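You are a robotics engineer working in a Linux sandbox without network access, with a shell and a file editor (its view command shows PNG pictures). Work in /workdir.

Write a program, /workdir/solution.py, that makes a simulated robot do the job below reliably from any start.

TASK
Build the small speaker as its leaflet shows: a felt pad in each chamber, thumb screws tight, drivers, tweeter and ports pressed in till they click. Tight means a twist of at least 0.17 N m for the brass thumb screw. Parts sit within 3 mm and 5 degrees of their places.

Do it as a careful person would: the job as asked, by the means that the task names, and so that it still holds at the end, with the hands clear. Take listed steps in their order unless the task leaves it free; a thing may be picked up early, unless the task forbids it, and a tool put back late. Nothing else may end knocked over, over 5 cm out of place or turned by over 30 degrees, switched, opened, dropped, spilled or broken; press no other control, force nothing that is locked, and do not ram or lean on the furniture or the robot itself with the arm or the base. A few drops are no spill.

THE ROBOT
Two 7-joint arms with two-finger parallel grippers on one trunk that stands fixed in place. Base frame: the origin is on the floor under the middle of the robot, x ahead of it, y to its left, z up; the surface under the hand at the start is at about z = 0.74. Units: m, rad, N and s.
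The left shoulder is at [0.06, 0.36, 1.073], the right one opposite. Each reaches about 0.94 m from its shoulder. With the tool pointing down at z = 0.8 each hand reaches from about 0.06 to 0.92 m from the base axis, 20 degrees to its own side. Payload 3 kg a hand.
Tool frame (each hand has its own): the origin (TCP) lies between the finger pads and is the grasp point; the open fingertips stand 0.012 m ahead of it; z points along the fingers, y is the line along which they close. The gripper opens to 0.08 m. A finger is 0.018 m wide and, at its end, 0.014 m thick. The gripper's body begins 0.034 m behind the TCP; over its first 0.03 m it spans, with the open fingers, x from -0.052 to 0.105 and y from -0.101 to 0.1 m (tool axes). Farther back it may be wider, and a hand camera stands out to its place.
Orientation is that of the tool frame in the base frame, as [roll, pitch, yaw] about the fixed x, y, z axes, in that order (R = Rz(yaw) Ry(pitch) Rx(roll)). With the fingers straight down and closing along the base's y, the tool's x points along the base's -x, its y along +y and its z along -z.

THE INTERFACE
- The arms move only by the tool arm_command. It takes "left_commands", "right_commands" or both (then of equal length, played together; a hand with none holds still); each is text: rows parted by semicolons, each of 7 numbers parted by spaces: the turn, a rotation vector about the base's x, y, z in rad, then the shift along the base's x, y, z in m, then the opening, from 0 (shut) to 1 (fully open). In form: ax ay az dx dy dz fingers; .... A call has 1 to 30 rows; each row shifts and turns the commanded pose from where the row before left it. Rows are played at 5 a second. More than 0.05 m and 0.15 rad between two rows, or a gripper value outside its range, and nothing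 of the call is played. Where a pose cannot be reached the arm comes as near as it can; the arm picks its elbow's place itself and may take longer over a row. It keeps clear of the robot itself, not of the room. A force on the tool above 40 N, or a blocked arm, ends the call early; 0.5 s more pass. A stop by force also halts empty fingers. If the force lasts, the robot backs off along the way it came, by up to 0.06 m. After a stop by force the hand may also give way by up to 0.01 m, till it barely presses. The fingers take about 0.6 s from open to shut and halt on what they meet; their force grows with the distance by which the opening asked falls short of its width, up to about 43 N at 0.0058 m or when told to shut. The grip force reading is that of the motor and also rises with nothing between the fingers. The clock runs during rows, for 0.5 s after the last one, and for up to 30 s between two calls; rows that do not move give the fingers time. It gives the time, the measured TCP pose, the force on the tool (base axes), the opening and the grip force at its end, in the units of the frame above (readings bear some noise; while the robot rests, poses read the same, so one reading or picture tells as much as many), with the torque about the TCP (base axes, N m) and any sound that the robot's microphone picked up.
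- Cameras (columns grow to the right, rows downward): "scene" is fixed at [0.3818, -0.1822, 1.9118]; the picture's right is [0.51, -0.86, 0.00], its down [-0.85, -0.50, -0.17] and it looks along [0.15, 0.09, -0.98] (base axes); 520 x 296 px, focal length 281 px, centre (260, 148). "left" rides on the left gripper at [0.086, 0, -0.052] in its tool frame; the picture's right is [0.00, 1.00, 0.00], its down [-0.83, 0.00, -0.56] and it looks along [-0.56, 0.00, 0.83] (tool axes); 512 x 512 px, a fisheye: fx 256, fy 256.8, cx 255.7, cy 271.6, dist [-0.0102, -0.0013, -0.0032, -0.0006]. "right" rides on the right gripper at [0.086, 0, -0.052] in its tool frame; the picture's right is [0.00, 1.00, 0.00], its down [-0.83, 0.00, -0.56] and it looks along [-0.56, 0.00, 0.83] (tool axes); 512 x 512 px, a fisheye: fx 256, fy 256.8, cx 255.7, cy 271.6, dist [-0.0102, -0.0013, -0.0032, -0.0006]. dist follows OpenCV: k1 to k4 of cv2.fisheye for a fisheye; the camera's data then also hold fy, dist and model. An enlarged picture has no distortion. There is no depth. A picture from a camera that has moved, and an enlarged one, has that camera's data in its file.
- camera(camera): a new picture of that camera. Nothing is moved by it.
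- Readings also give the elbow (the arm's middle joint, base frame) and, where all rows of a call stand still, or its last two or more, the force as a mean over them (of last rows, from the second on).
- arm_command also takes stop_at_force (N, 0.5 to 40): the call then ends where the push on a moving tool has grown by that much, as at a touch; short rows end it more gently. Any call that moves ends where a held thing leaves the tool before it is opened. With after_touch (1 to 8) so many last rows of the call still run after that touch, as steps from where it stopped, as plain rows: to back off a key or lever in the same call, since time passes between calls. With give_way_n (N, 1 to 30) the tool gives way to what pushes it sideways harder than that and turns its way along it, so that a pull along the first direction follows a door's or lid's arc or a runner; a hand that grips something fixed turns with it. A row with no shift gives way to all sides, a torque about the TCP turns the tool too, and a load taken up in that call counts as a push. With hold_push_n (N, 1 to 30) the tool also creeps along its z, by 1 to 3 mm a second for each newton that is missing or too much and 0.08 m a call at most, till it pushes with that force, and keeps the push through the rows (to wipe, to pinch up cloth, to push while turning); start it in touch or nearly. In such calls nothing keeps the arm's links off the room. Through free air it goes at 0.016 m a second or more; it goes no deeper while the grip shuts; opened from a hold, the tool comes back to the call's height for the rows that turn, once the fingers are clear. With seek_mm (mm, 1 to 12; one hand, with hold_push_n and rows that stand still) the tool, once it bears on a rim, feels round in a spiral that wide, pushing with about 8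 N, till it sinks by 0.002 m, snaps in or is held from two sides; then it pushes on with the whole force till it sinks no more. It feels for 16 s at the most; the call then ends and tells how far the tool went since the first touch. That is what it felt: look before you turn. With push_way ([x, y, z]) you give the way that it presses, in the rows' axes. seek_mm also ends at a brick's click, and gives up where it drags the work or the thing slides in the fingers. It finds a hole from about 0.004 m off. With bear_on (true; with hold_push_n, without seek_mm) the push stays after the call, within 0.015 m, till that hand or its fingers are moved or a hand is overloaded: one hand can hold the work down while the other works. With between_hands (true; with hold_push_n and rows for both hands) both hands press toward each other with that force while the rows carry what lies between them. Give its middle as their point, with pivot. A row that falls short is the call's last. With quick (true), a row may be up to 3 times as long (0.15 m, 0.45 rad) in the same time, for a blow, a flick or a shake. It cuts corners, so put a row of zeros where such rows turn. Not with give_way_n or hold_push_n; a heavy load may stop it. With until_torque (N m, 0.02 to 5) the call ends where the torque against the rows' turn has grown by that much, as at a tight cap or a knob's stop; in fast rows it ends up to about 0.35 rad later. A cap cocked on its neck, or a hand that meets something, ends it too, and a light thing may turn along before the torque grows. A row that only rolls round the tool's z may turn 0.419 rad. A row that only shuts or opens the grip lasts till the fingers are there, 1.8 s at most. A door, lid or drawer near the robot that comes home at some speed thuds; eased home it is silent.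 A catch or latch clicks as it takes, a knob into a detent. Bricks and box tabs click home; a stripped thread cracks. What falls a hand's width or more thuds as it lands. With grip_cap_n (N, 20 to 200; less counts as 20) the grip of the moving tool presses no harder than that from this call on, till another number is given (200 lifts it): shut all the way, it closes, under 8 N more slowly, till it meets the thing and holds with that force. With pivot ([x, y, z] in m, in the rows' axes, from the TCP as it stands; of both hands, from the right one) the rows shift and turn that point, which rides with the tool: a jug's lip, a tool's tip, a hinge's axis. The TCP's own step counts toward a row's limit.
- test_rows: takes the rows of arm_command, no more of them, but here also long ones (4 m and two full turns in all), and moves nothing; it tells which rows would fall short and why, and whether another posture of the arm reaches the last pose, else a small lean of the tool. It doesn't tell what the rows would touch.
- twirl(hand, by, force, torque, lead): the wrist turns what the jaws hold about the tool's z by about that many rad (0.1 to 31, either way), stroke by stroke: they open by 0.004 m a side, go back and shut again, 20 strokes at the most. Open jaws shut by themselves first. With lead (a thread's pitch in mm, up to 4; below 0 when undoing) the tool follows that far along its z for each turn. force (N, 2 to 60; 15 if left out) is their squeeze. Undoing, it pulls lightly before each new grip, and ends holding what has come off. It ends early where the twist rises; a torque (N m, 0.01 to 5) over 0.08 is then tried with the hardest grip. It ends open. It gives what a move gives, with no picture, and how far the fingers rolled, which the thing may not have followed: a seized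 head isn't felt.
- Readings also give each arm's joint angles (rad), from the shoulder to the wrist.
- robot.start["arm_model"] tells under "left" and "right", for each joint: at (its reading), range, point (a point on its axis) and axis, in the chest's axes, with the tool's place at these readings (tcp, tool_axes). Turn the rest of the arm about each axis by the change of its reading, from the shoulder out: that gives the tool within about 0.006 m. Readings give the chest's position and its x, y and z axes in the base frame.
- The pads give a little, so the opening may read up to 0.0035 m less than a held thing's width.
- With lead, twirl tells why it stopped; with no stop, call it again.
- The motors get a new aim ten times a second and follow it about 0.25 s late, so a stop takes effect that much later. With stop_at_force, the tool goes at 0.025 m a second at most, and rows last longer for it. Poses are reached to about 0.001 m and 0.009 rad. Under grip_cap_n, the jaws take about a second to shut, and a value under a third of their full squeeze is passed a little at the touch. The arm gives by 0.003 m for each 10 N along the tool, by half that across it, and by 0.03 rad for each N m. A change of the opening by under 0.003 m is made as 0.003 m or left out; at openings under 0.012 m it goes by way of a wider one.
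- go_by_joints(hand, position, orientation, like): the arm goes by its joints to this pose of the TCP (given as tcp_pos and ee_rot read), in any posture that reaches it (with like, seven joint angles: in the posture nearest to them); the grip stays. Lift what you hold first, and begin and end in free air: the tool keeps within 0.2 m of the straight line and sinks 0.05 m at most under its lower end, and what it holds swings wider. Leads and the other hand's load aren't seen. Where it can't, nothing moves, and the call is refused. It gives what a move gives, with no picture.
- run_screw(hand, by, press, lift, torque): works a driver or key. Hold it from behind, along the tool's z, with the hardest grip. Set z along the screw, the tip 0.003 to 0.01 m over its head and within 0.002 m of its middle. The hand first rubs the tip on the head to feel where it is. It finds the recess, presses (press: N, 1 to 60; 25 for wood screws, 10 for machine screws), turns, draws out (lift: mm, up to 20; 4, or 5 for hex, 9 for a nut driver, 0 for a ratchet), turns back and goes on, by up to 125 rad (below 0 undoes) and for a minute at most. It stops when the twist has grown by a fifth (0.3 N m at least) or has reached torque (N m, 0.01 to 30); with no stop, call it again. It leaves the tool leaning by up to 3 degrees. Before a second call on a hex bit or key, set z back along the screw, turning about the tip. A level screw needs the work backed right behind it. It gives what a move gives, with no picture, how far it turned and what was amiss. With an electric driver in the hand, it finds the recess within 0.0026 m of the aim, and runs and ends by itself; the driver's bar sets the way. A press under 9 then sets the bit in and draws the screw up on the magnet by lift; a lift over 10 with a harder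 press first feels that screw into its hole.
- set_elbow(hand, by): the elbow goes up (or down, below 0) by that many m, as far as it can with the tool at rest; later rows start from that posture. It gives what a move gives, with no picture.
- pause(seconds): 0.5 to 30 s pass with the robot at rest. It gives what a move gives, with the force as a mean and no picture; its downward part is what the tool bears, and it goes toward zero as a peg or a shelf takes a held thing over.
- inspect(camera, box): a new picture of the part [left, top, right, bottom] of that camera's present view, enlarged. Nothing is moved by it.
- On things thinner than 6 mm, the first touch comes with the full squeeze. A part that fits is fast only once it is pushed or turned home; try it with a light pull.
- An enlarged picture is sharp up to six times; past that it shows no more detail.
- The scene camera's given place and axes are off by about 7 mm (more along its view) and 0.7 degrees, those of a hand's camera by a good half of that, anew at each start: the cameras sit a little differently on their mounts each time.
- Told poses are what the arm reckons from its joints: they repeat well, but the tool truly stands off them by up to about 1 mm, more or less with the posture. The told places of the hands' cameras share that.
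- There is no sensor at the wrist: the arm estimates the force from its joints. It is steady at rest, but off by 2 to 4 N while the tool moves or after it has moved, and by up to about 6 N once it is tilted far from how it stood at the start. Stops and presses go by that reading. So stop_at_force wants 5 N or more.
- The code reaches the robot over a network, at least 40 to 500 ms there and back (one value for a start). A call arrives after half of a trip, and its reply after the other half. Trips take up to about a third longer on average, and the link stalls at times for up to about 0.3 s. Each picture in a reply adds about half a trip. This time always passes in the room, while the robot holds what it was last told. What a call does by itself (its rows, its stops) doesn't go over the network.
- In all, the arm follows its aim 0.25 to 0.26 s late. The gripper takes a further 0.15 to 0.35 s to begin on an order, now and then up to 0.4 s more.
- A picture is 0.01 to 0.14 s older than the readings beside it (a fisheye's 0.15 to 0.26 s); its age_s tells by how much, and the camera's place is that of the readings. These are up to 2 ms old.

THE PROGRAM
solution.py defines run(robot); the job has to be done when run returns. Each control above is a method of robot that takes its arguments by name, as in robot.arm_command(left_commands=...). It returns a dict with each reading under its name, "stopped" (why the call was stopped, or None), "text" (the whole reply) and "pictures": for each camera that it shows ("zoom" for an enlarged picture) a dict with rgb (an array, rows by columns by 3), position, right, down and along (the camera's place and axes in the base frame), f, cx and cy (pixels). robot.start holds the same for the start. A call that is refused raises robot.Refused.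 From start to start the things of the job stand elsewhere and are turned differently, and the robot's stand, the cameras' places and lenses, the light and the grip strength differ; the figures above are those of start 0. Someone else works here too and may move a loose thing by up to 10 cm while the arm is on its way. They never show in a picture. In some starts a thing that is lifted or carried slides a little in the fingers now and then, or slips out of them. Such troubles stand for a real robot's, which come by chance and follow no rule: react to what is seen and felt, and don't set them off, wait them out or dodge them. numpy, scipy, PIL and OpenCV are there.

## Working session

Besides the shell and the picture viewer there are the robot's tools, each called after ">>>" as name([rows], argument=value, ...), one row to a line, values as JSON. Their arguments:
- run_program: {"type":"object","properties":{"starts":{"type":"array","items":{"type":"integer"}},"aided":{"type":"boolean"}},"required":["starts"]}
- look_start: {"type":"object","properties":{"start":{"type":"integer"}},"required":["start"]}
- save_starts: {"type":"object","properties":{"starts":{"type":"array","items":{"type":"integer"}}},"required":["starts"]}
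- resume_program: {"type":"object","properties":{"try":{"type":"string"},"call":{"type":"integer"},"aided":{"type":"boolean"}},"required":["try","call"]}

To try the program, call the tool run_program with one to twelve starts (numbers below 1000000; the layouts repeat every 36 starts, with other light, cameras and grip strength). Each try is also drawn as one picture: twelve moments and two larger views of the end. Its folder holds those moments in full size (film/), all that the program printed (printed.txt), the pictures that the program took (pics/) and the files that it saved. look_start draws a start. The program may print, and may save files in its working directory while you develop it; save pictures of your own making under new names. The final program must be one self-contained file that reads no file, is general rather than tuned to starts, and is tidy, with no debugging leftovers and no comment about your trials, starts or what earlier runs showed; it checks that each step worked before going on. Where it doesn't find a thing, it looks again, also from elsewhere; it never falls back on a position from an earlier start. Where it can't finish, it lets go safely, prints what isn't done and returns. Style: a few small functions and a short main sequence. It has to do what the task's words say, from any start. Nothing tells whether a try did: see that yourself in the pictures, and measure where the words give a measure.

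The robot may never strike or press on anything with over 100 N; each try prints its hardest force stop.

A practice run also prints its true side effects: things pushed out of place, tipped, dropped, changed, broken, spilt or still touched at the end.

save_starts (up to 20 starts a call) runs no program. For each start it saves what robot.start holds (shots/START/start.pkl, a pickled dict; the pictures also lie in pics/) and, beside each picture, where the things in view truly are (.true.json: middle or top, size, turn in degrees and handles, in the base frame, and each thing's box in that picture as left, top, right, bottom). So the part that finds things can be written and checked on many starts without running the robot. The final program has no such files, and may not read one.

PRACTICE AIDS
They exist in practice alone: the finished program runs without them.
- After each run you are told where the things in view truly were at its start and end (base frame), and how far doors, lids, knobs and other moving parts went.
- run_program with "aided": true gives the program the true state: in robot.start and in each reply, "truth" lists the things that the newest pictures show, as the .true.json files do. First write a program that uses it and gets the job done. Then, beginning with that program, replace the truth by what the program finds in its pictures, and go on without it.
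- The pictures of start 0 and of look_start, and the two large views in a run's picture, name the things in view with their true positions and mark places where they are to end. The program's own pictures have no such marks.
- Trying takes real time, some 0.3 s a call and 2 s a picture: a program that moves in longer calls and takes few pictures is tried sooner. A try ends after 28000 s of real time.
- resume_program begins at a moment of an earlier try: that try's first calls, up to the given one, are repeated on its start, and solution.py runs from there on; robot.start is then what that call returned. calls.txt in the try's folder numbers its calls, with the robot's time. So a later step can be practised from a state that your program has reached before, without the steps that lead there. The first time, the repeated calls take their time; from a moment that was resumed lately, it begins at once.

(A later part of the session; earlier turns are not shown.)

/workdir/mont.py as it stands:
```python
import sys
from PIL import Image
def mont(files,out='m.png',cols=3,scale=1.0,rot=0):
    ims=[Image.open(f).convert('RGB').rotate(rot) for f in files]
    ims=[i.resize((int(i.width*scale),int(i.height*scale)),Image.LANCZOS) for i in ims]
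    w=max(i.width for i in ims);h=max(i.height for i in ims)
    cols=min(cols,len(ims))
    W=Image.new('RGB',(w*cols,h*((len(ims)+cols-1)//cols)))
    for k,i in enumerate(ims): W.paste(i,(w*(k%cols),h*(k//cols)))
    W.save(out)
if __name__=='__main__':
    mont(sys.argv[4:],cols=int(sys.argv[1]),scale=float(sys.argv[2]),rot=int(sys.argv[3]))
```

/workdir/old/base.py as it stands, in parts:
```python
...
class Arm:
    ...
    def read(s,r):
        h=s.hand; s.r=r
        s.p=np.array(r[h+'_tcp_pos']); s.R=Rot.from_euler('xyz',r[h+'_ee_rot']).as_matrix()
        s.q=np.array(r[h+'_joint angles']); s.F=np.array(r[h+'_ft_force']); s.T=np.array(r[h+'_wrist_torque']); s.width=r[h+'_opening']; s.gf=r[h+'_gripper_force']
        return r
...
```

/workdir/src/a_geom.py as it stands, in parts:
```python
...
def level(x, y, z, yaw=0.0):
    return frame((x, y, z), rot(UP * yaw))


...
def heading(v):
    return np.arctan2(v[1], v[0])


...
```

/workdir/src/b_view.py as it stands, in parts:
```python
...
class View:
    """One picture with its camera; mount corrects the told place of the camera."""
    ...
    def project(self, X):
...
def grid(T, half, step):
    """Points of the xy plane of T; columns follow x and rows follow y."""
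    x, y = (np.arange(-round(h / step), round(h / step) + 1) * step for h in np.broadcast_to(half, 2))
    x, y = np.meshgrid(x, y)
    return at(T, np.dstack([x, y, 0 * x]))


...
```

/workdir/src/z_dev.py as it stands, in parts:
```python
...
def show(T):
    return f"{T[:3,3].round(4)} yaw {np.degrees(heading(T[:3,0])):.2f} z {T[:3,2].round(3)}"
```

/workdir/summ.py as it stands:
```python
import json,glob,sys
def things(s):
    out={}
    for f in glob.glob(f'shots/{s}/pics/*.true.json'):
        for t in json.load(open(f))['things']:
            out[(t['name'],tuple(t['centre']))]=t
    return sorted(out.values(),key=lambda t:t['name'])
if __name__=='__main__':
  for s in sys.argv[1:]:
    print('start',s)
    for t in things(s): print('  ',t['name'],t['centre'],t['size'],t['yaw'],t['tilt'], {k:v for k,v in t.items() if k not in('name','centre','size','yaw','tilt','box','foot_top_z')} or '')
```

View /workdir/m.png

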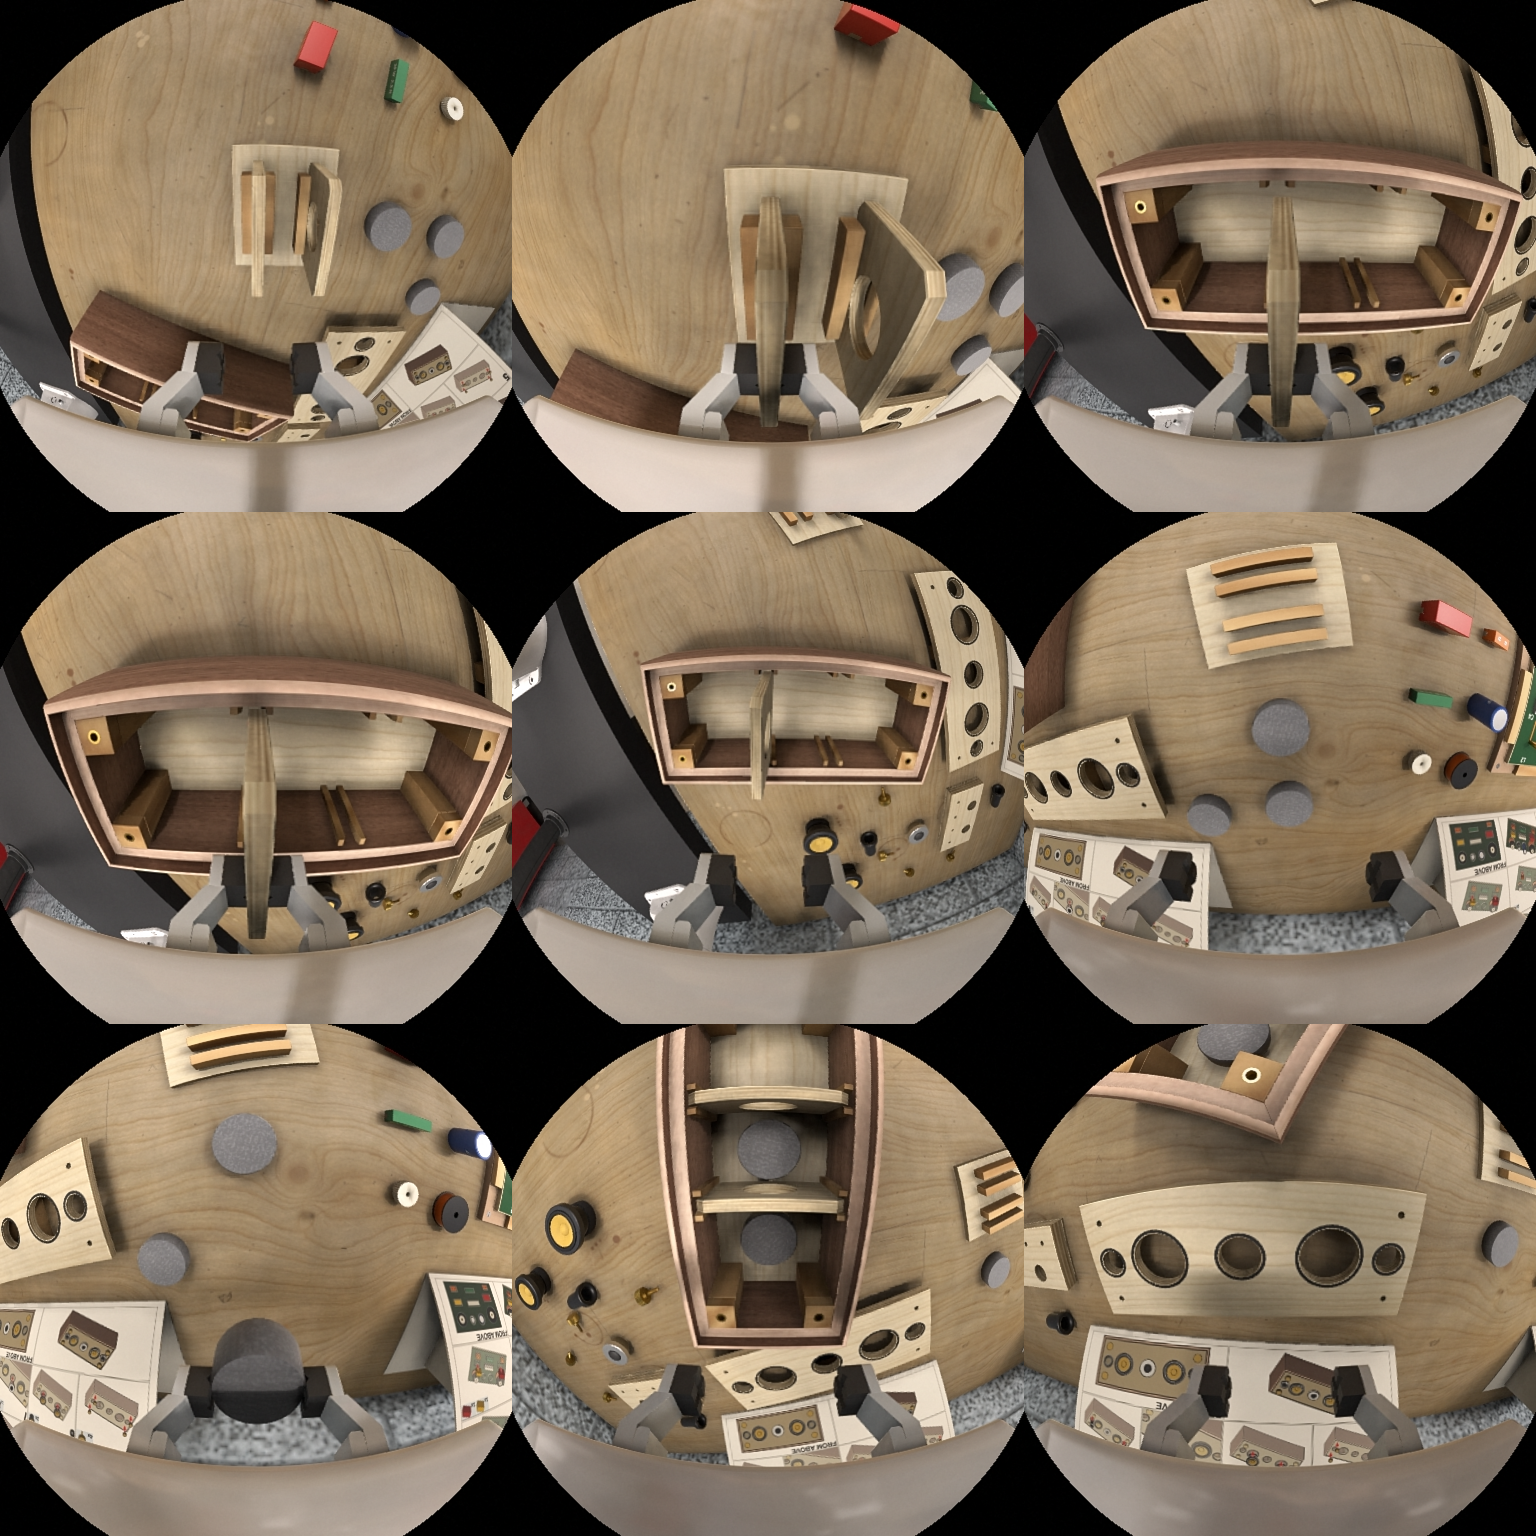

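```bash
cd /workdir; cat > lib.py <<'E'
import glob,json,pickle,sys,os
from PIL import Image
for f in sorted(glob.glob('/workdir/src/[a-w]_*.py')): exec(compile(open(f).read(),f,'exec'))
np.set_printoptions(precision=4, suppress=True, linewidth=220)
def load(f):
    f=f.replace('.png','')
    p=json.load(open(f+'.json')); p['rgb']=np.array(Image.open(f+'.png').convert('RGB')); return p
def ortho(v,T,half,res,step=0.005):
    im=np.clip(cv2.remap(v.rgb,*[a.astype(np.float32).copy() for a in np.moveaxis(v.project(grid(T,half,res)),-1,0)],cv2.INTER_CUBIC),0,255).astype(np.uint8)
    h,w=im.shape[:2]
    if step:
      for k in range(-60,61):
        u=int(round(k*step/res+(w-1)/2)); vv=int(round(k*step/res+(h-1)/2)); col=(255,0,0) if k%2==0 else (0,0,255)
        if 0<=u<w: im[::5,u]=col
        if 0<=vv<h: im[vv,::5]=col
    return im[::-1]
def show(T):
    return f"{T[:3,3].round(4)} yaw {np.degrees(heading(T[:3,0])):.2f} z {T[:3,2].round(3)}"
def tile(ims,cols,out='m.png'):
    w=max(i.shape[1] for i in ims);h=max(i.shape[0] for i in ims)
    W=np.zeros((h*((len(ims)+cols-1)//cols),w*cols,3),np.uint8)
    for k,i in enumerate(ims):
        if i.ndim==2: i=np.dstack([i]*3)
        W[h*(k//cols):h*(k//cols)+i.shape[0],w*(k%cols):w*(k%cols)+i.shape[1]]=np.clip(i,0,255)
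    Image.fromarray(W).save(out)
E
cat > t8.py <<'E'
exec(open('lib.py').read())
S=pickle.load(open('runs/006_start2/state.pkl','rb'))
cab=level(0.4406,0.0557,0.84,np.radians(160.95))
ims=[]
for n in ('035','031','012','111'):
    v=View(load(f'runs/006_start2/pics/{n}_left'),S['Lm'])
    for y in (0.048,-0.048): ims.append(ortho(v,cab@level(0,y,-0.02),(0.06,0.018),0.00017))
tile(ims,2)
E
python3 t8.py
```

```text
(no output)
```

View /workdir/m.png

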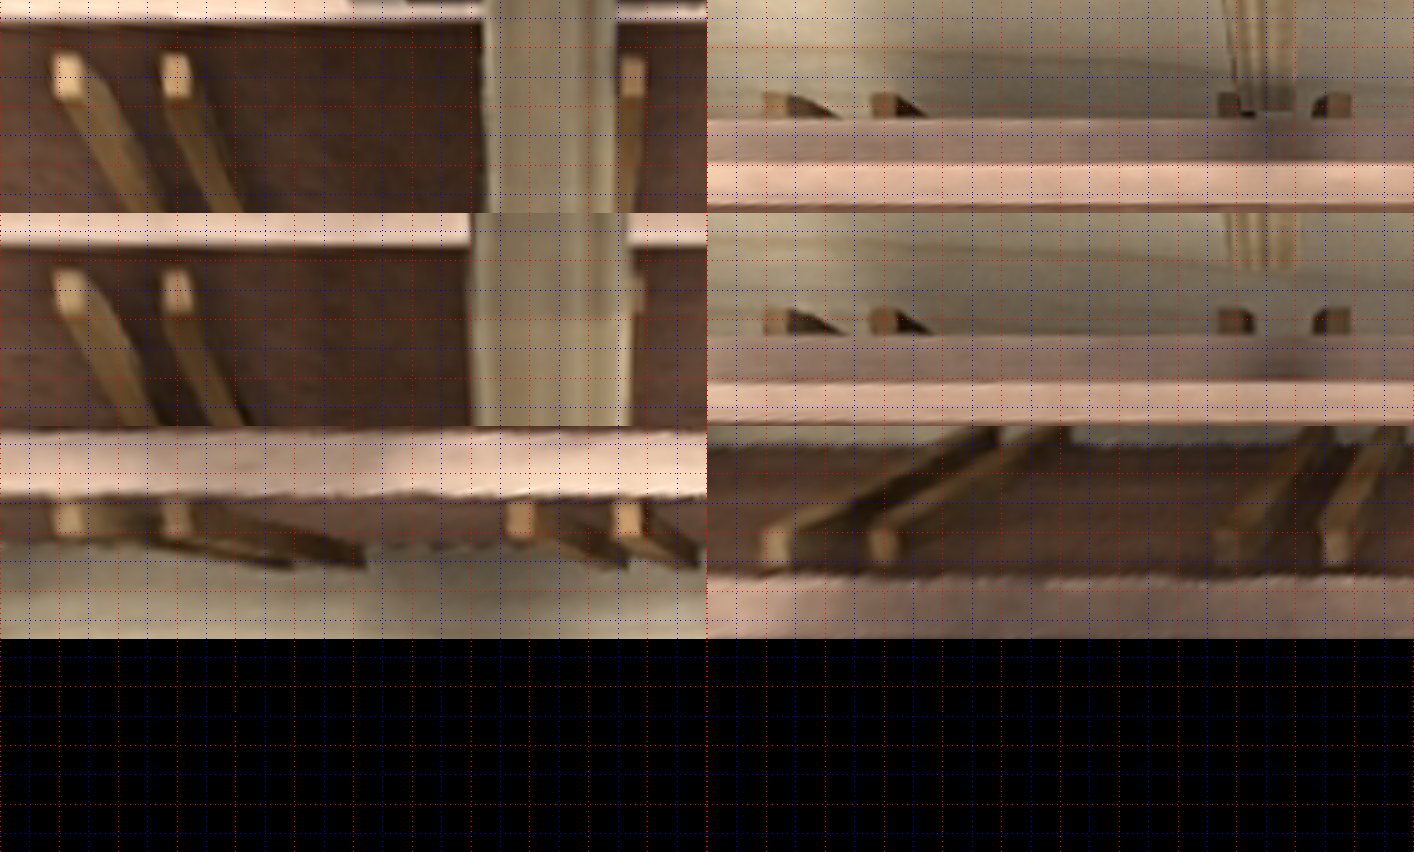

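```bash
cd /workdir; ls; ls runs; wc -l src/*.py lib.py mont.py summ.py; nproc; free -g
```

```text
M.pkl
lib.py
m.png
m1.png
m2.png
mont.py
old
pics
runs
shots
solution.py
src
start0
summ.py
summ2.py
t1.py
t2.py
t3.py
t4.py
t5.py
t6.py
t7.py
t8.py
002_start0
003_start0
004_start0
005_start0
005_start1
005_start2
005_start3
005_start7
005_start9
006_start2
   75 src/a_geom.py
  116 src/b_view.py
  103 src/c_arm.py
   74 src/x1.py
   33 src/z_dev.py
   25 lib.py
   12 mont.py
   11 summ.py
  449 total
2
               total        used        free      shared  buff/cache   available
Mem:               3           0           3           0           0           3
Swap:              0           0           0
```

```bash
cd /workdir; cat src/a_geom.py src/b_view.py src/c_arm.py src/z_dev.py
```

```text
import time

import cv2
import numpy as np
from scipy.optimize import least_squares
from scipy.spatial.transform import Rotation

PI = np.pi
UP = np.array([0.0, 0.0, 1.0])
TABLE = 0.74


# ---------------------------------------------------------------- frames

def rot(v):
    return cv2.Rodrigues(np.asarray(v, float))[0]


def rotvec(R):
    return Rotation.from_matrix(R).as_rotvec()


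def unit(v):
    return v / np.maximum(np.linalg.norm(v, axis=-1, keepdims=True), 1e-12)


def dist(a, b):
    return float(np.linalg.norm(np.asarray(a) - b))


def wrap(a, period=2 * PI):
    return (a + period / 2) % period - period / 2


def frame(p=(0, 0, 0), R=np.eye(3)):
    T = np.eye(4)
    T[:3, :3], T[:3, 3] = R, p
    return T


def level(x, y, z, yaw=0.0):
    return frame((x, y, z), rot(UP * yaw))


def at(T, X):
    return np.asarray(X) @ T[:3, :3].T + T[:3, 3]


def inv(T):
    return np.linalg.inv(T)


def shifted(T, d):
    return frame(T[:3, 3] + d, T[:3, :3])


def nudged(T, x):
    """T shifted by x[:3] and turned by x[3:], both in its own axes."""
    return T @ frame(x[:3], rot(x[3:6]))


def heading(v):
    return np.arctan2(v[1], v[0])


def tool(p, yaw, lean=0.0):
    """Fingers down, hand camera towards yaw; a lean above 0 lifts the camera's side."""
    return frame(p, rot(UP * yaw) @ np.diag([1.0, -1.0, -1.0]) @ rot([0, lean, 0]))


def along(p, axis):
    """A frame at p whose z is the given axis."""
    z = unit(np.asarray(axis, float))
    y = unit(np.cross(z, UP if abs(z[2]) < 0.9 else [1.0, 0, 0]))
    return frame(p, np.c_[np.cross(y, z), y, z])


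# ---------------------------------------------------------------- pictures

class View:
    """One picture with its camera; mount corrects the told place of the camera."""

    def __init__(self, picture, mount):
        u, _, vt = np.linalg.svd(np.c_[picture['right'], picture['down'], picture['along']])
        self.told = frame(picture['position'], u @ vt)
        self.T = nudged(self.told, mount)
        self.focal = np.array([picture['f'], picture.get('fy', picture['f'])])
        self.centre = np.array([picture['cx'], picture['cy']])
        self.lens = picture.get('dist')
        self.rgb = picture['rgb'].astype(np.float32)
        self.grey = cv2.GaussianBlur(self.rgb.mean(2), (0, 0), 0.6)

    @property
    def eye(self):
        return self.T[:3, 3]

    def project(self, X):
        c = (np.asarray(X) - self.eye) @ self.T[:3, :3]
        if self.lens is None:
            return c[..., :2] / np.maximum(c[..., 2:], 1e-4) * self.focal + self.centre
        r = np.maximum(np.hypot(c[..., 0], c[..., 1]), 1e-9)
        angle = np.arctan2(r, c[..., 2])
        bent = angle * np.polyval([*self.lens[::-1], 1], np.minimum(angle, 1.5) ** 2)
        return c[..., :2] * (bent / r)[..., None] * self.focal + self.centre

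    def sample(self, image, X):
        return lookup(image, self.project(X))


def lookup(image, uv):
    uv = uv.astype(np.float32)
    return cv2.remap(image, uv[..., 0].copy(), uv[..., 1].copy(), cv2.INTER_LINEAR)


def grid(T, half, step):
    """Points of the xy plane of T; columns follow x and rows follow y."""
    x, y = (np.arange(-round(h / step), round(h / step) + 1) * step for h in np.broadcast_to(half, 2))
    x, y = np.meshgrid(x, y)
    return at(T, np.dstack([x, y, 0 * x]))


# ---------------------------------------------------------------- flat things, by their edges
# An edge model has one row for each point: its place, the way to the bright side,
# and the normal of the face that must be in sight for the edge to show.

def line(a, b, bright, face=UP):
    n = max(2, int(dist(a, b) / 0.004))
    points = a + np.outer((np.arange(n) + 0.5) / n, np.subtract(b, a))
    return np.c_[points, np.tile(np.r_[bright, face], (n, 1))]


def ring(x, y, z, radius):
    n = 12 + 4 * int(radius / 0.004)
    a = np.arange(n) * 2 * PI / n
    out = np.c_[np.cos(a), np.sin(a), 0 * a]
    return np.c_[out * radius + [x, y, z], out, np.tile(UP, (n, 1))]


def oblong(hx, hy, z, bright, cut=0.003, wall=0):
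    """bright is 1 for a bright outside, -1 for a bright inside; wall is the way its side faces."""
    sides = []
    for out, run, h, length in (([1, 0, 0], [0, 1, 0], hx, hy), ([0, 1, 0], [1, 0, 0], hy, hx)):
        for way in (np.array(out), -np.array(out)):
            middle, half = way * h + UP * z, np.multiply(run, length - cut)
            sides.append(line(middle - half, middle + half, way * bright, way * wall if wall else UP))
    return np.vstack(sides)


def edge_hits(view, T, edges, reach):
    """Looks for each model edge within reach (m): which are in sight, which are found, where, and their normals."""
    X = at(T, edges[:, :3])
    bright, face = edges[:, 3:6] @ T[:3, :3].T, edges[:, 6:] @ T[:3, :3].T
    uv = view.project(X)
    run = view.project(X + 1e-3 * np.cross(T[:3, 2], bright)) - uv
    normal = unit(np.c_[-run[:, 1], run[:, 0]])
    scale = (normal * (view.project(X + 1e-3 * bright) - uv)).sum(1) * 1e3
    normal *= np.sign(scale)[:, None]
    steps = np.linspace(-1, 1, 25)
    s = steps * np.maximum(reach * np.abs(scale), 1.5)[:, None]
    P, d = uv[:, None] + s[..., None] * normal[:, None], 0.7 * normal[:, None]
    rise = lookup(view.grey, P + d) - lookup(view.grey, P - d)
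    i, k = np.arange(len(X)), np.argmax(rise * (1 - 0.3 * steps ** 2), 1)
    weight = np.clip(rise - 0.7 * rise[i, k, None], 0, None) * (np.abs(s - s[i, k, None]) < 2)
    offset = (weight * s).sum(1) / np.maximum(weight.sum(1), 1e-9)
    seen = ((face * unit(view.eye - X)).sum(1) > 0.12) & (view.sample(view.clear, X[None])[0] > 0.99)
    return seen, seen & (rise[i, k] > 6) & (k > 0) & (k < 24), uv + offset[:, None] * normal, normal


def fit_edges(views, edges, place, spread, reaches):
    """Fits the numbers x of the pose place(x), each likely within its spread of 0.

    Returns x and the share of the edges in sight that were found where the fit puts them."""
    x = np.zeros(len(spread))
    for reach in reaches:
        T = place(x)
        hits = [edge_hits(v, T, edges, reach) for v in views]

        def misses(x):
            X = at(place(x), edges[:, :3])
            off = [((v.project(X[ok]) - uv[ok]) * n[ok]).sum(1) for v, (_, ok, uv, n) in zip(views, hits)]
            return np.concatenate(off + [0.3 * x / spread])

        fit = least_squares(misses, x, loss='cauchy', f_scale=max(0.4, reach * 300), x_scale=spread, max_nfev=15)
        x = fit.x
    place(x)
    return x, (np.abs(fit.fun[:-len(x)]) < 1).sum() / max(sum(h[0].sum() for h in hits), 30)


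def fit_pose(views, edges, T, spread, reaches=(0.005, 0.003, 0.002, 0.0015)):
    x, share = fit_edges(views, edges, lambda x: nudged(T, x), np.array(spread), reaches)
    return nudged(T, x), share


# ---------------------------------------------------------------- the arms

class Chain:
    """The joints of one arm."""
    REST = np.array([0, 0.2, 0, 1.9, 0, 1.0, -0.8])
    PULL = np.array([0.05, 0.05, 0.5, 0.05, 0.25, 0.05, 0.01])

    def __init__(self, start, side):
        model = start['arm_model'][side]
        chest = frame(start['chest position'], np.array(start['chest axes']).T)
        self.zero = np.array(model['at'])
        self.points, self.axes = at(chest, model['point']), unit(np.array(model['axis']) @ chest[:3, :3].T)
        self.tcp = chest @ frame(model['tcp'], np.array(model['tool_axes']).T)
        self.low, self.high = (np.array(model['range']) + [0.12, -0.12]).T
        self.low[3] = 0.6

    def forward(self, q):
        T, points, axes = np.eye(4), [], []
        for point, axis, turn in zip(self.points, self.axes, q - self.zero):
            points.append(at(T, point))
            axes.append(T[:3, :3] @ axis)
            R = rot(axis * turn)
            T = T @ frame(point - R @ point, R)
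        return T @ self.tcp, np.array(points), np.array(axes)

    def joints(self, goal):
        """An elbow-up posture for the tool pose, or None if it is out of easy reach."""
        q = self.REST.copy()
        q[0] = heading(goal[:3, 3] - self.points[0]) * self.axes[0, 2]
        T, _, axes = self.forward(q)
        q[6] += wrap(rotvec(goal[:3, :3] @ rot(np.cross(T[:3, 2], goal[:3, 2])).T @ T[:3, :3].T) @ axes[6])
        for step in range(40):
            T, points, axes = self.forward(q)
            miss = np.r_[goal[:3, 3] - T[:3, 3], 0.3 * rotvec(goal[:3, :3] @ T[:3, :3].T)]
            J = np.r_[np.cross(axes, T[:3, 3] - points).T, 0.3 * axes.T]
            back = J.T @ np.linalg.inv(J @ J.T + 1e-4 * np.eye(6))
            dq = back @ miss + (step < 30) * (np.eye(7) - back @ J) @ (self.PULL * (self.REST - q))
            q += dq / max(1, np.abs(dq).max() / 0.4)
            q[6] = self.REST[6] + wrap(q[6] - self.REST[6])
            q[:6] = np.clip(q, self.low, self.high)[:6]
        return q if np.linalg.norm(miss) < 5e-4 and self.low[6] < q[6] < self.high[6] else None


class Arm:
    def __init__(self, robot, side):
        self.robot, self.side = robot, side
        self.sign = 1 if side == 'left' else -1
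        self.chain = Chain(robot.start, side)
        self.mount = np.zeros(6)
        self.jaws = 0.08
        self.note(robot.start)

    def note(self, reply, aim=None):
        """Takes in a reply. aim is the pose that was asked for; it counts if the tool got there."""
        read = lambda name: np.array(reply[f'{self.side}_{name}'])
        self.T = frame(read('tcp_pos'), Rotation.from_euler('xyz', read('ee_rot')).as_matrix())
        self.q, self.force, self.torque = read('joint angles'), read('ft_force'), read('wrist_torque')
        self.opening, self.squeeze = float(read('opening')), float(read('gripper_force'))
        self.stopped, self.text = reply['stopped'], reply['text']
        there = aim is not None and not self.stopped and dist(aim[:3, 3], self.p) < 0.0015
        self.aim = aim if there else self.T
        return reply

    @property
    def p(self):
        return self.T[:3, 3]

    def play(self, steps, aim=None, **options):
        rows = ';'.join(' '.join(f'{v:.6f}' for v in (*step, self.jaws / 0.08)) for step in steps)
        return self.note(self.robot.arm_command(**{self.side + '_commands': rows}, **options), aim)

    def move(self, goal, step=0.025, **options):
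        """A straight move of the tool."""
        turn, shift = rotvec(goal[:3, :3] @ self.aim[:3, :3].T), goal[:3, 3] - self.aim[:3, 3]
        n = int(np.clip(np.ceil(max(np.linalg.norm(shift) / step, np.linalg.norm(turn) / 0.12)), 1, 29))
        self.play([np.r_[turn, shift] / n] * n + [np.zeros(6)], goal, **options)

    def shift(self, d, **options):
        self.move(shifted(self.aim, d), **options)

    def set_jaws(self, width, **options):
        self.jaws = width
        self.play([np.zeros(6)] * 2, self.aim, **options)

    def swing(self, goal, q=None):
        q = self.chain.joints(goal) if q is None else q
        euler = Rotation.from_matrix(goal[:3, :3]).as_euler('xyz')
        self.note(self.robot.go_by_joints(hand=self.side, position=goal[:3, 3].tolist(),
                                          orientation=euler.tolist(), like=q.tolist()), goal)

    def look(self):
        time.sleep(0.3)
        view = View(self.robot.camera(camera=self.side)['pictures'][self.side], self.mount)
        view.clear = np.zeros((512, 512), np.float32)
        cv2.circle(view.clear, (256, 271), 268, 1, -1)
        view.clear[:3] = view.clear[:, :3] = view.clear[:, -3:] = view.clear[420:] = 0
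        return view

    def zoom(self, point, radius):
        """An enlarged picture of the ball of this radius round the point."""
        eye = View(self.robot.start['pictures'][self.side], self.mount) if False else None


# ======== dev only
import pickle
np.set_printoptions(precision=4, suppress=True, linewidth=220)
LOG = open('log.txt', 'w')
def log(*a):
    print(*a, file=LOG, flush=True)
class Spy:
    def __init__(s, robot):
        s._r = robot; s.start = robot.start; s.Refused = robot.Refused; s.n = 0; s.truth = robot.start.get('truth', [])
    def __getattr__(s, name):
        if name.startswith('_'): raise AttributeError(name)
        def f(**kw):
            s.n += 1
            opts = {k: v for k, v in kw.items() if not k.endswith('_commands') and k not in ('like', 'orientation', 'position')}
            try: r = getattr(s._r, name)(**kw)
            except s.Refused as e:
                log(f'  #{s.n} {name} {opts} REFUSED {e}'); raise
            if r.get('truth'): s.truth = r['truth']
            if name in ('camera', 'inspect'):
                log(f'  #{s.n} {name} {kw["camera"]}'); return r
            extra = [l for l in r['text'].split('\n') if not l.startswith(('left_', 'right_', 'chest', 'time_s', 'left joints', 'right joints'))]
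            hs = [h for h in ('left', 'right') if kw.get('hand') == h or h + '_commands' in kw]
            opts.pop('hand', None)
            st = ' '.join(f"{h[0].upper()} p{r[h+'_tcp_pos']} F{r[h+'_ft_force']} T{r[h+'_wrist_torque']} w{r[h+'_opening']} g{r[h+'_gripper_force']}" for h in hs if h + '_tcp_pos' in r)
            log(f"  #{s.n} {name[:5]} t{r.get('time_s')} {st} {opts or ''} {extra or ''}".replace(', ', ','))
            return r
        return f
def tr(robot, name):
    return [(t['centre'], t['yaw'], t['tilt']) for t in robot.truth if name in t['name']]
def show(T):
    return f"{T[:3,3].round(4)} yaw {np.degrees(heading(T[:3,0])):.2f} z {T[:3,2].round(3)}"
```

```bash
cd /workdir; cat src/x1.py; cat lib.py mont.py summ.py
```

```text
SCREW_HOLES = [(sx * 0.131, sy * 0.041) for sx in (1, -1) for sy in (1, -1)]
CABINET = np.vstack([ring(x, y, -0.012, 0.0028) for x, y in SCREW_HOLES] + [oblong(0.1426, 0.0527, -0.012, 1, cut=0.026),
    oblong(0.1531, 0.0632, 0, 1, wall=-1), oblong(0.1531, 0.0632, -0.012, -1, wall=-1)])
BAFFLE = np.vstack([ring(x, y, 0, 0.003) for x, y in SCREW_HOLES] + [ring(0,0,0,0.0215)]+[ring(s*x,0,0,r) for s in (1,-1) for x,r in ((0.074,0.029),(0.1275,0.016))])
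FLAT=[0.01,0.01,0.001,0.002,0.002,0.05]
def calibrate(A,T):
    V=[]
    az=heading(T[:3,3]-A.chain.points[0])
    for yaw,d in ((PI+A.sign*0.6,[0,0,0]),(A.sign*PI/2*1.1,[0,0.04,0]),(A.sign*0.1,[0,-0.04,0])):
        A.swing(tool(T[:3,3]+d+UP*0.13,az+yaw)); V.append(A.look())
    best=None
    for dz in (-0.012,-0.006,0,0.006):
        m0=np.array([0,0,dz,0,0,0])
        def place(x):
            for v in V: v.T=nudged(v.told,m0+x[3:])
            return T@level(x[0],x[1],0,x[2])
        x,sh=fit_edges(V,CABINET,place,np.array([.02,.02,.05,.004,.004,.008,.004,.004,.004]),[0.006,0.004,0.003,0.002])
        if best is None or sh>best[0]: best=(sh,place(x),m0+x[3:])
    A.mount=best[2]; log('cal',A.side,best[0],show(best[1]),A.mount)
    return best[1]
def run(robot):
    robot=Spy(robot)
    L,R=Arm(robot,'left'),Arm(robot,'right')
    truth={}
    for t in robot.truth: truth.setdefault(t['name'],{})[tuple(t['centre'])]=t
    def get(n): return [(np.array(t['centre']),np.radians(t['yaw'])) for t in truth[n].values()]
    c,y=get('small speaker cabinet')[0]; cab=level(c[0],c[1],0.84,y)
    L.swing(tool([0.35,0.5,1.08],PI))
    calibrate(R,cab); R.swing(tool([0.35,-0.45,1.08],PI))
    cab=calibrate(L,cab)
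    cy=heading(cab[:3,0])
    def pick_yaw(p,yaws):
        c=[(abs(q[6]+0.8),y) for y in yaws for q in [L.chain.joints(tool(p,y))] if q is not None]
        return min(c)[1]
    for (c,y),slot in zip(get('window brace'),(0.037,-0.037)):
        yaw=pick_yaw(c,[y,y+PI]); L.set_jaws(0.03)
        L.swing(tool([c[0],c[1],0.93],yaw)); L.look()
        L.move(tool([c[0],c[1],0.819],yaw)); L.set_jaws(0); L.look()
        L.shift(UP*0.13); L.look(); log(tr(robot,'brace'))
        p=at(cab,[slot,0,0]); yaw=pick_yaw(p,[cy+PI/2,cy-PI/2])
        L.swing(tool(p+UP*0.11,yaw)); L.move(tool(p+UP*0.08,yaw)); v=L.look(); log(tr(robot,'brace'))
        cab,sh=fit_pose([v],CABINET,cab,FLAT); log('cab',show(cab),sh)
        p=at(cab,[slot,0,0]); L.move(tool(p+UP*0.08,yaw))
        L.move(tool(p-UP*0.026,yaw),step=0.005,stop_at_force=10); L.look(); log(tr(robot,'brace'))
        L.set_jaws(0.03); L.shift(UP*0.12); L.look(); log(tr(robot,'brace'))
    for (c,y),slot in zip(get('felt pad'),(0.085,0,-0.085)):
        yaw=PI; L.set_jaws(0.08)
        L.swing(tool([c[0],c[1],0.92],yaw)); L.look()
        L.move(tool([c[0],c[1],0.761],yaw)); L.set_jaws(0,grip_cap_n=20)
        L.shift(UP*0.16); L.look(); log(tr(robot,'felt'))
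        p=at(cab,[slot,0,0]); yaw=pick_yaw(p,[cy+PI,cy])
        L.swing(tool(p+UP*0.08,yaw))
        L.move(tool(p-UP*0.025,yaw),step=0.005,stop_at_force=8); L.look(); log(tr(robot,'felt'))
        L.set_jaws(0.06); L.shift(UP*0.12); L.look(); log(tr(robot,'felt'))
    c,y=get('small baffle')[0]; baf=level(c[0],c[1],0.774,y)
    L.set_jaws(0.046,grip_cap_n=200)
    L.swing(tool(at(baf,[-0.033,0,0.13]),y-PI/2)); v=L.look()
    baf,sh=fit_pose([v],BAFFLE,baf,FLAT); log('baf',show(baf),sh,tr(robot,'baffle'))
    g=tool(at(baf,[-0.0329,0,0.001]),heading(baf[:3,0])-PI/2)
    L.move(shifted(g,UP*0.025)); L.move(g,step=0.005,stop_at_force=8); L.set_jaws(0); L.look()
    held=inv(L.T)@baf
    L.shift(UP*0.14); v=L.look()
    b,sh=fit_pose([v],BAFFLE,L.T@held,[.003,.003,.003,.05,.05,.05]); log('held',show(held),show(inv(L.T)@b),show(b),sh,tr(robot,'baffle'))
    opts=[cab@level(0,0,0.07,a)@inv(held) for a in (0,PI)]
    k=min((abs(q[6]),k) for k,o in enumerate(opts) for q in [L.chain.joints(o)] if q is not None)[1]
    cab=cab@level(0,0,0,PI*k)
    L.swing(opts[k]); L.move(cab@level(0,0,0.02)@inv(held)); v=L.look()
    b,sh=fit_pose([v],BAFFLE,L.T@held,[.003,.003,.003,.05,.05,.05]); held=inv(L.T)@b; log('held',show(held),show(b),sh,tr(robot,'baffle'))
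    c2,sh=fit_pose([v],CABINET,cab,FLAT); log('cab',show(cab),show(c2),sh)
    L.move(cab@level(0,0,0.018)@inv(held))
    L.move(cab@level(0,0,-0.004)@inv(held),step=0.003,stop_at_force=10); L.look(); log(tr(robot,'baffle'),tr(robot,'cabinet'))
    L.set_jaws(0.046); L.shift(UP*0.12); v=L.look(); log(tr(robot,'baffle'),tr(robot,'cabinet'))
    b,sh=fit_pose([v],BAFFLE,cab,[.003,.003,.003,.05,.05,.05]); log('baf',show(b),sh)
    pickle.dump(dict(start=robot.start,Lm=L.mount,Rm=R.mount,cab=cab,baf=b,truth=truth,n=robot.n),open('state.pkl','wb'))
import glob,json,pickle,sys,os
from PIL import Image
for f in sorted(glob.glob('/workdir/src/[a-w]_*.py')): exec(compile(open(f).read(),f,'exec'))
np.set_printoptions(precision=4, suppress=True, linewidth=220)
def load(f):
    f=f.replace('.png','')
    p=json.load(open(f+'.json')); p['rgb']=np.array(Image.open(f+'.png').convert('RGB')); return p
def ortho(v,T,half,res,step=0.005):
    im=np.clip(cv2.remap(v.rgb,*[a.astype(np.float32).copy() for a in np.moveaxis(v.project(grid(T,half,res)),-1,0)],cv2.INTER_CUBIC),0,255).astype(np.uint8)
    h,w=im.shape[:2]
    if step:
      for k in range(-60,61):
        u=int(round(k*step/res+(w-1)/2)); vv=int(round(k*step/res+(h-1)/2)); col=(255,0,0) if k%2==0 else (0,0,255)
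        if 0<=u<w: im[::5,u]=col
        if 0<=vv<h: im[vv,::5]=col
    return im[::-1]
def show(T):
    return f"{T[:3,3].round(4)} yaw {np.degrees(heading(T[:3,0])):.2f} z {T[:3,2].round(3)}"
def tile(ims,cols,out='m.png'):
    w=max(i.shape[1] for i in ims);h=max(i.shape[0] for i in ims)
    W=np.zeros((h*((len(ims)+cols-1)//cols),w*cols,3),np.uint8)
    for k,i in enumerate(ims):
        if i.ndim==2: i=np.dstack([i]*3)
        W[h*(k//cols):h*(k//cols)+i.shape[0],w*(k%cols):w*(k%cols)+i.shape[1]]=np.clip(i,0,255)
    Image.fromarray(W).save(out)
import sys
from PIL import Image
def mont(files,out='m.png',cols=3,scale=1.0,rot=0):
    ims=[Image.open(f).convert('RGB').rotate(rot) for f in files]
    ims=[i.resize((int(i.width*scale),int(i.height*scale)),Image.LANCZOS) for i in ims]
    w=max(i.width for i in ims);h=max(i.height for i in ims)
    cols=min(cols,len(ims))
    W=Image.new('RGB',(w*cols,h*((len(ims)+cols-1)//cols)))
    for k,i in enumerate(ims): W.paste(i,(w*(k%cols),h*(k//cols)))
    W.save(out)
if __name__=='__main__':
    mont(sys.argv[4:],cols=int(sys.argv[1]),scale=float(sys.argv[2]),rot=int(sys.argv[3]))
import json,glob,sys
def things(s):
    out={}
    for f in glob.glob(f'shots/{s}/pics/*.true.json'):
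        for t in json.load(open(f))['things']:
            out[(t['name'],tuple(t['centre']))]=t
    return sorted(out.values(),key=lambda t:t['name'])
if __name__=='__main__':
  for s in sys.argv[1:]:
    print('start',s)
    for t in things(s): print('  ',t['name'],t['centre'],t['size'],t['yaw'],t['tilt'], {k:v for k,v in t.items() if k not in('name','centre','size','yaw','tilt','box','foot_top_z')} or '')
```

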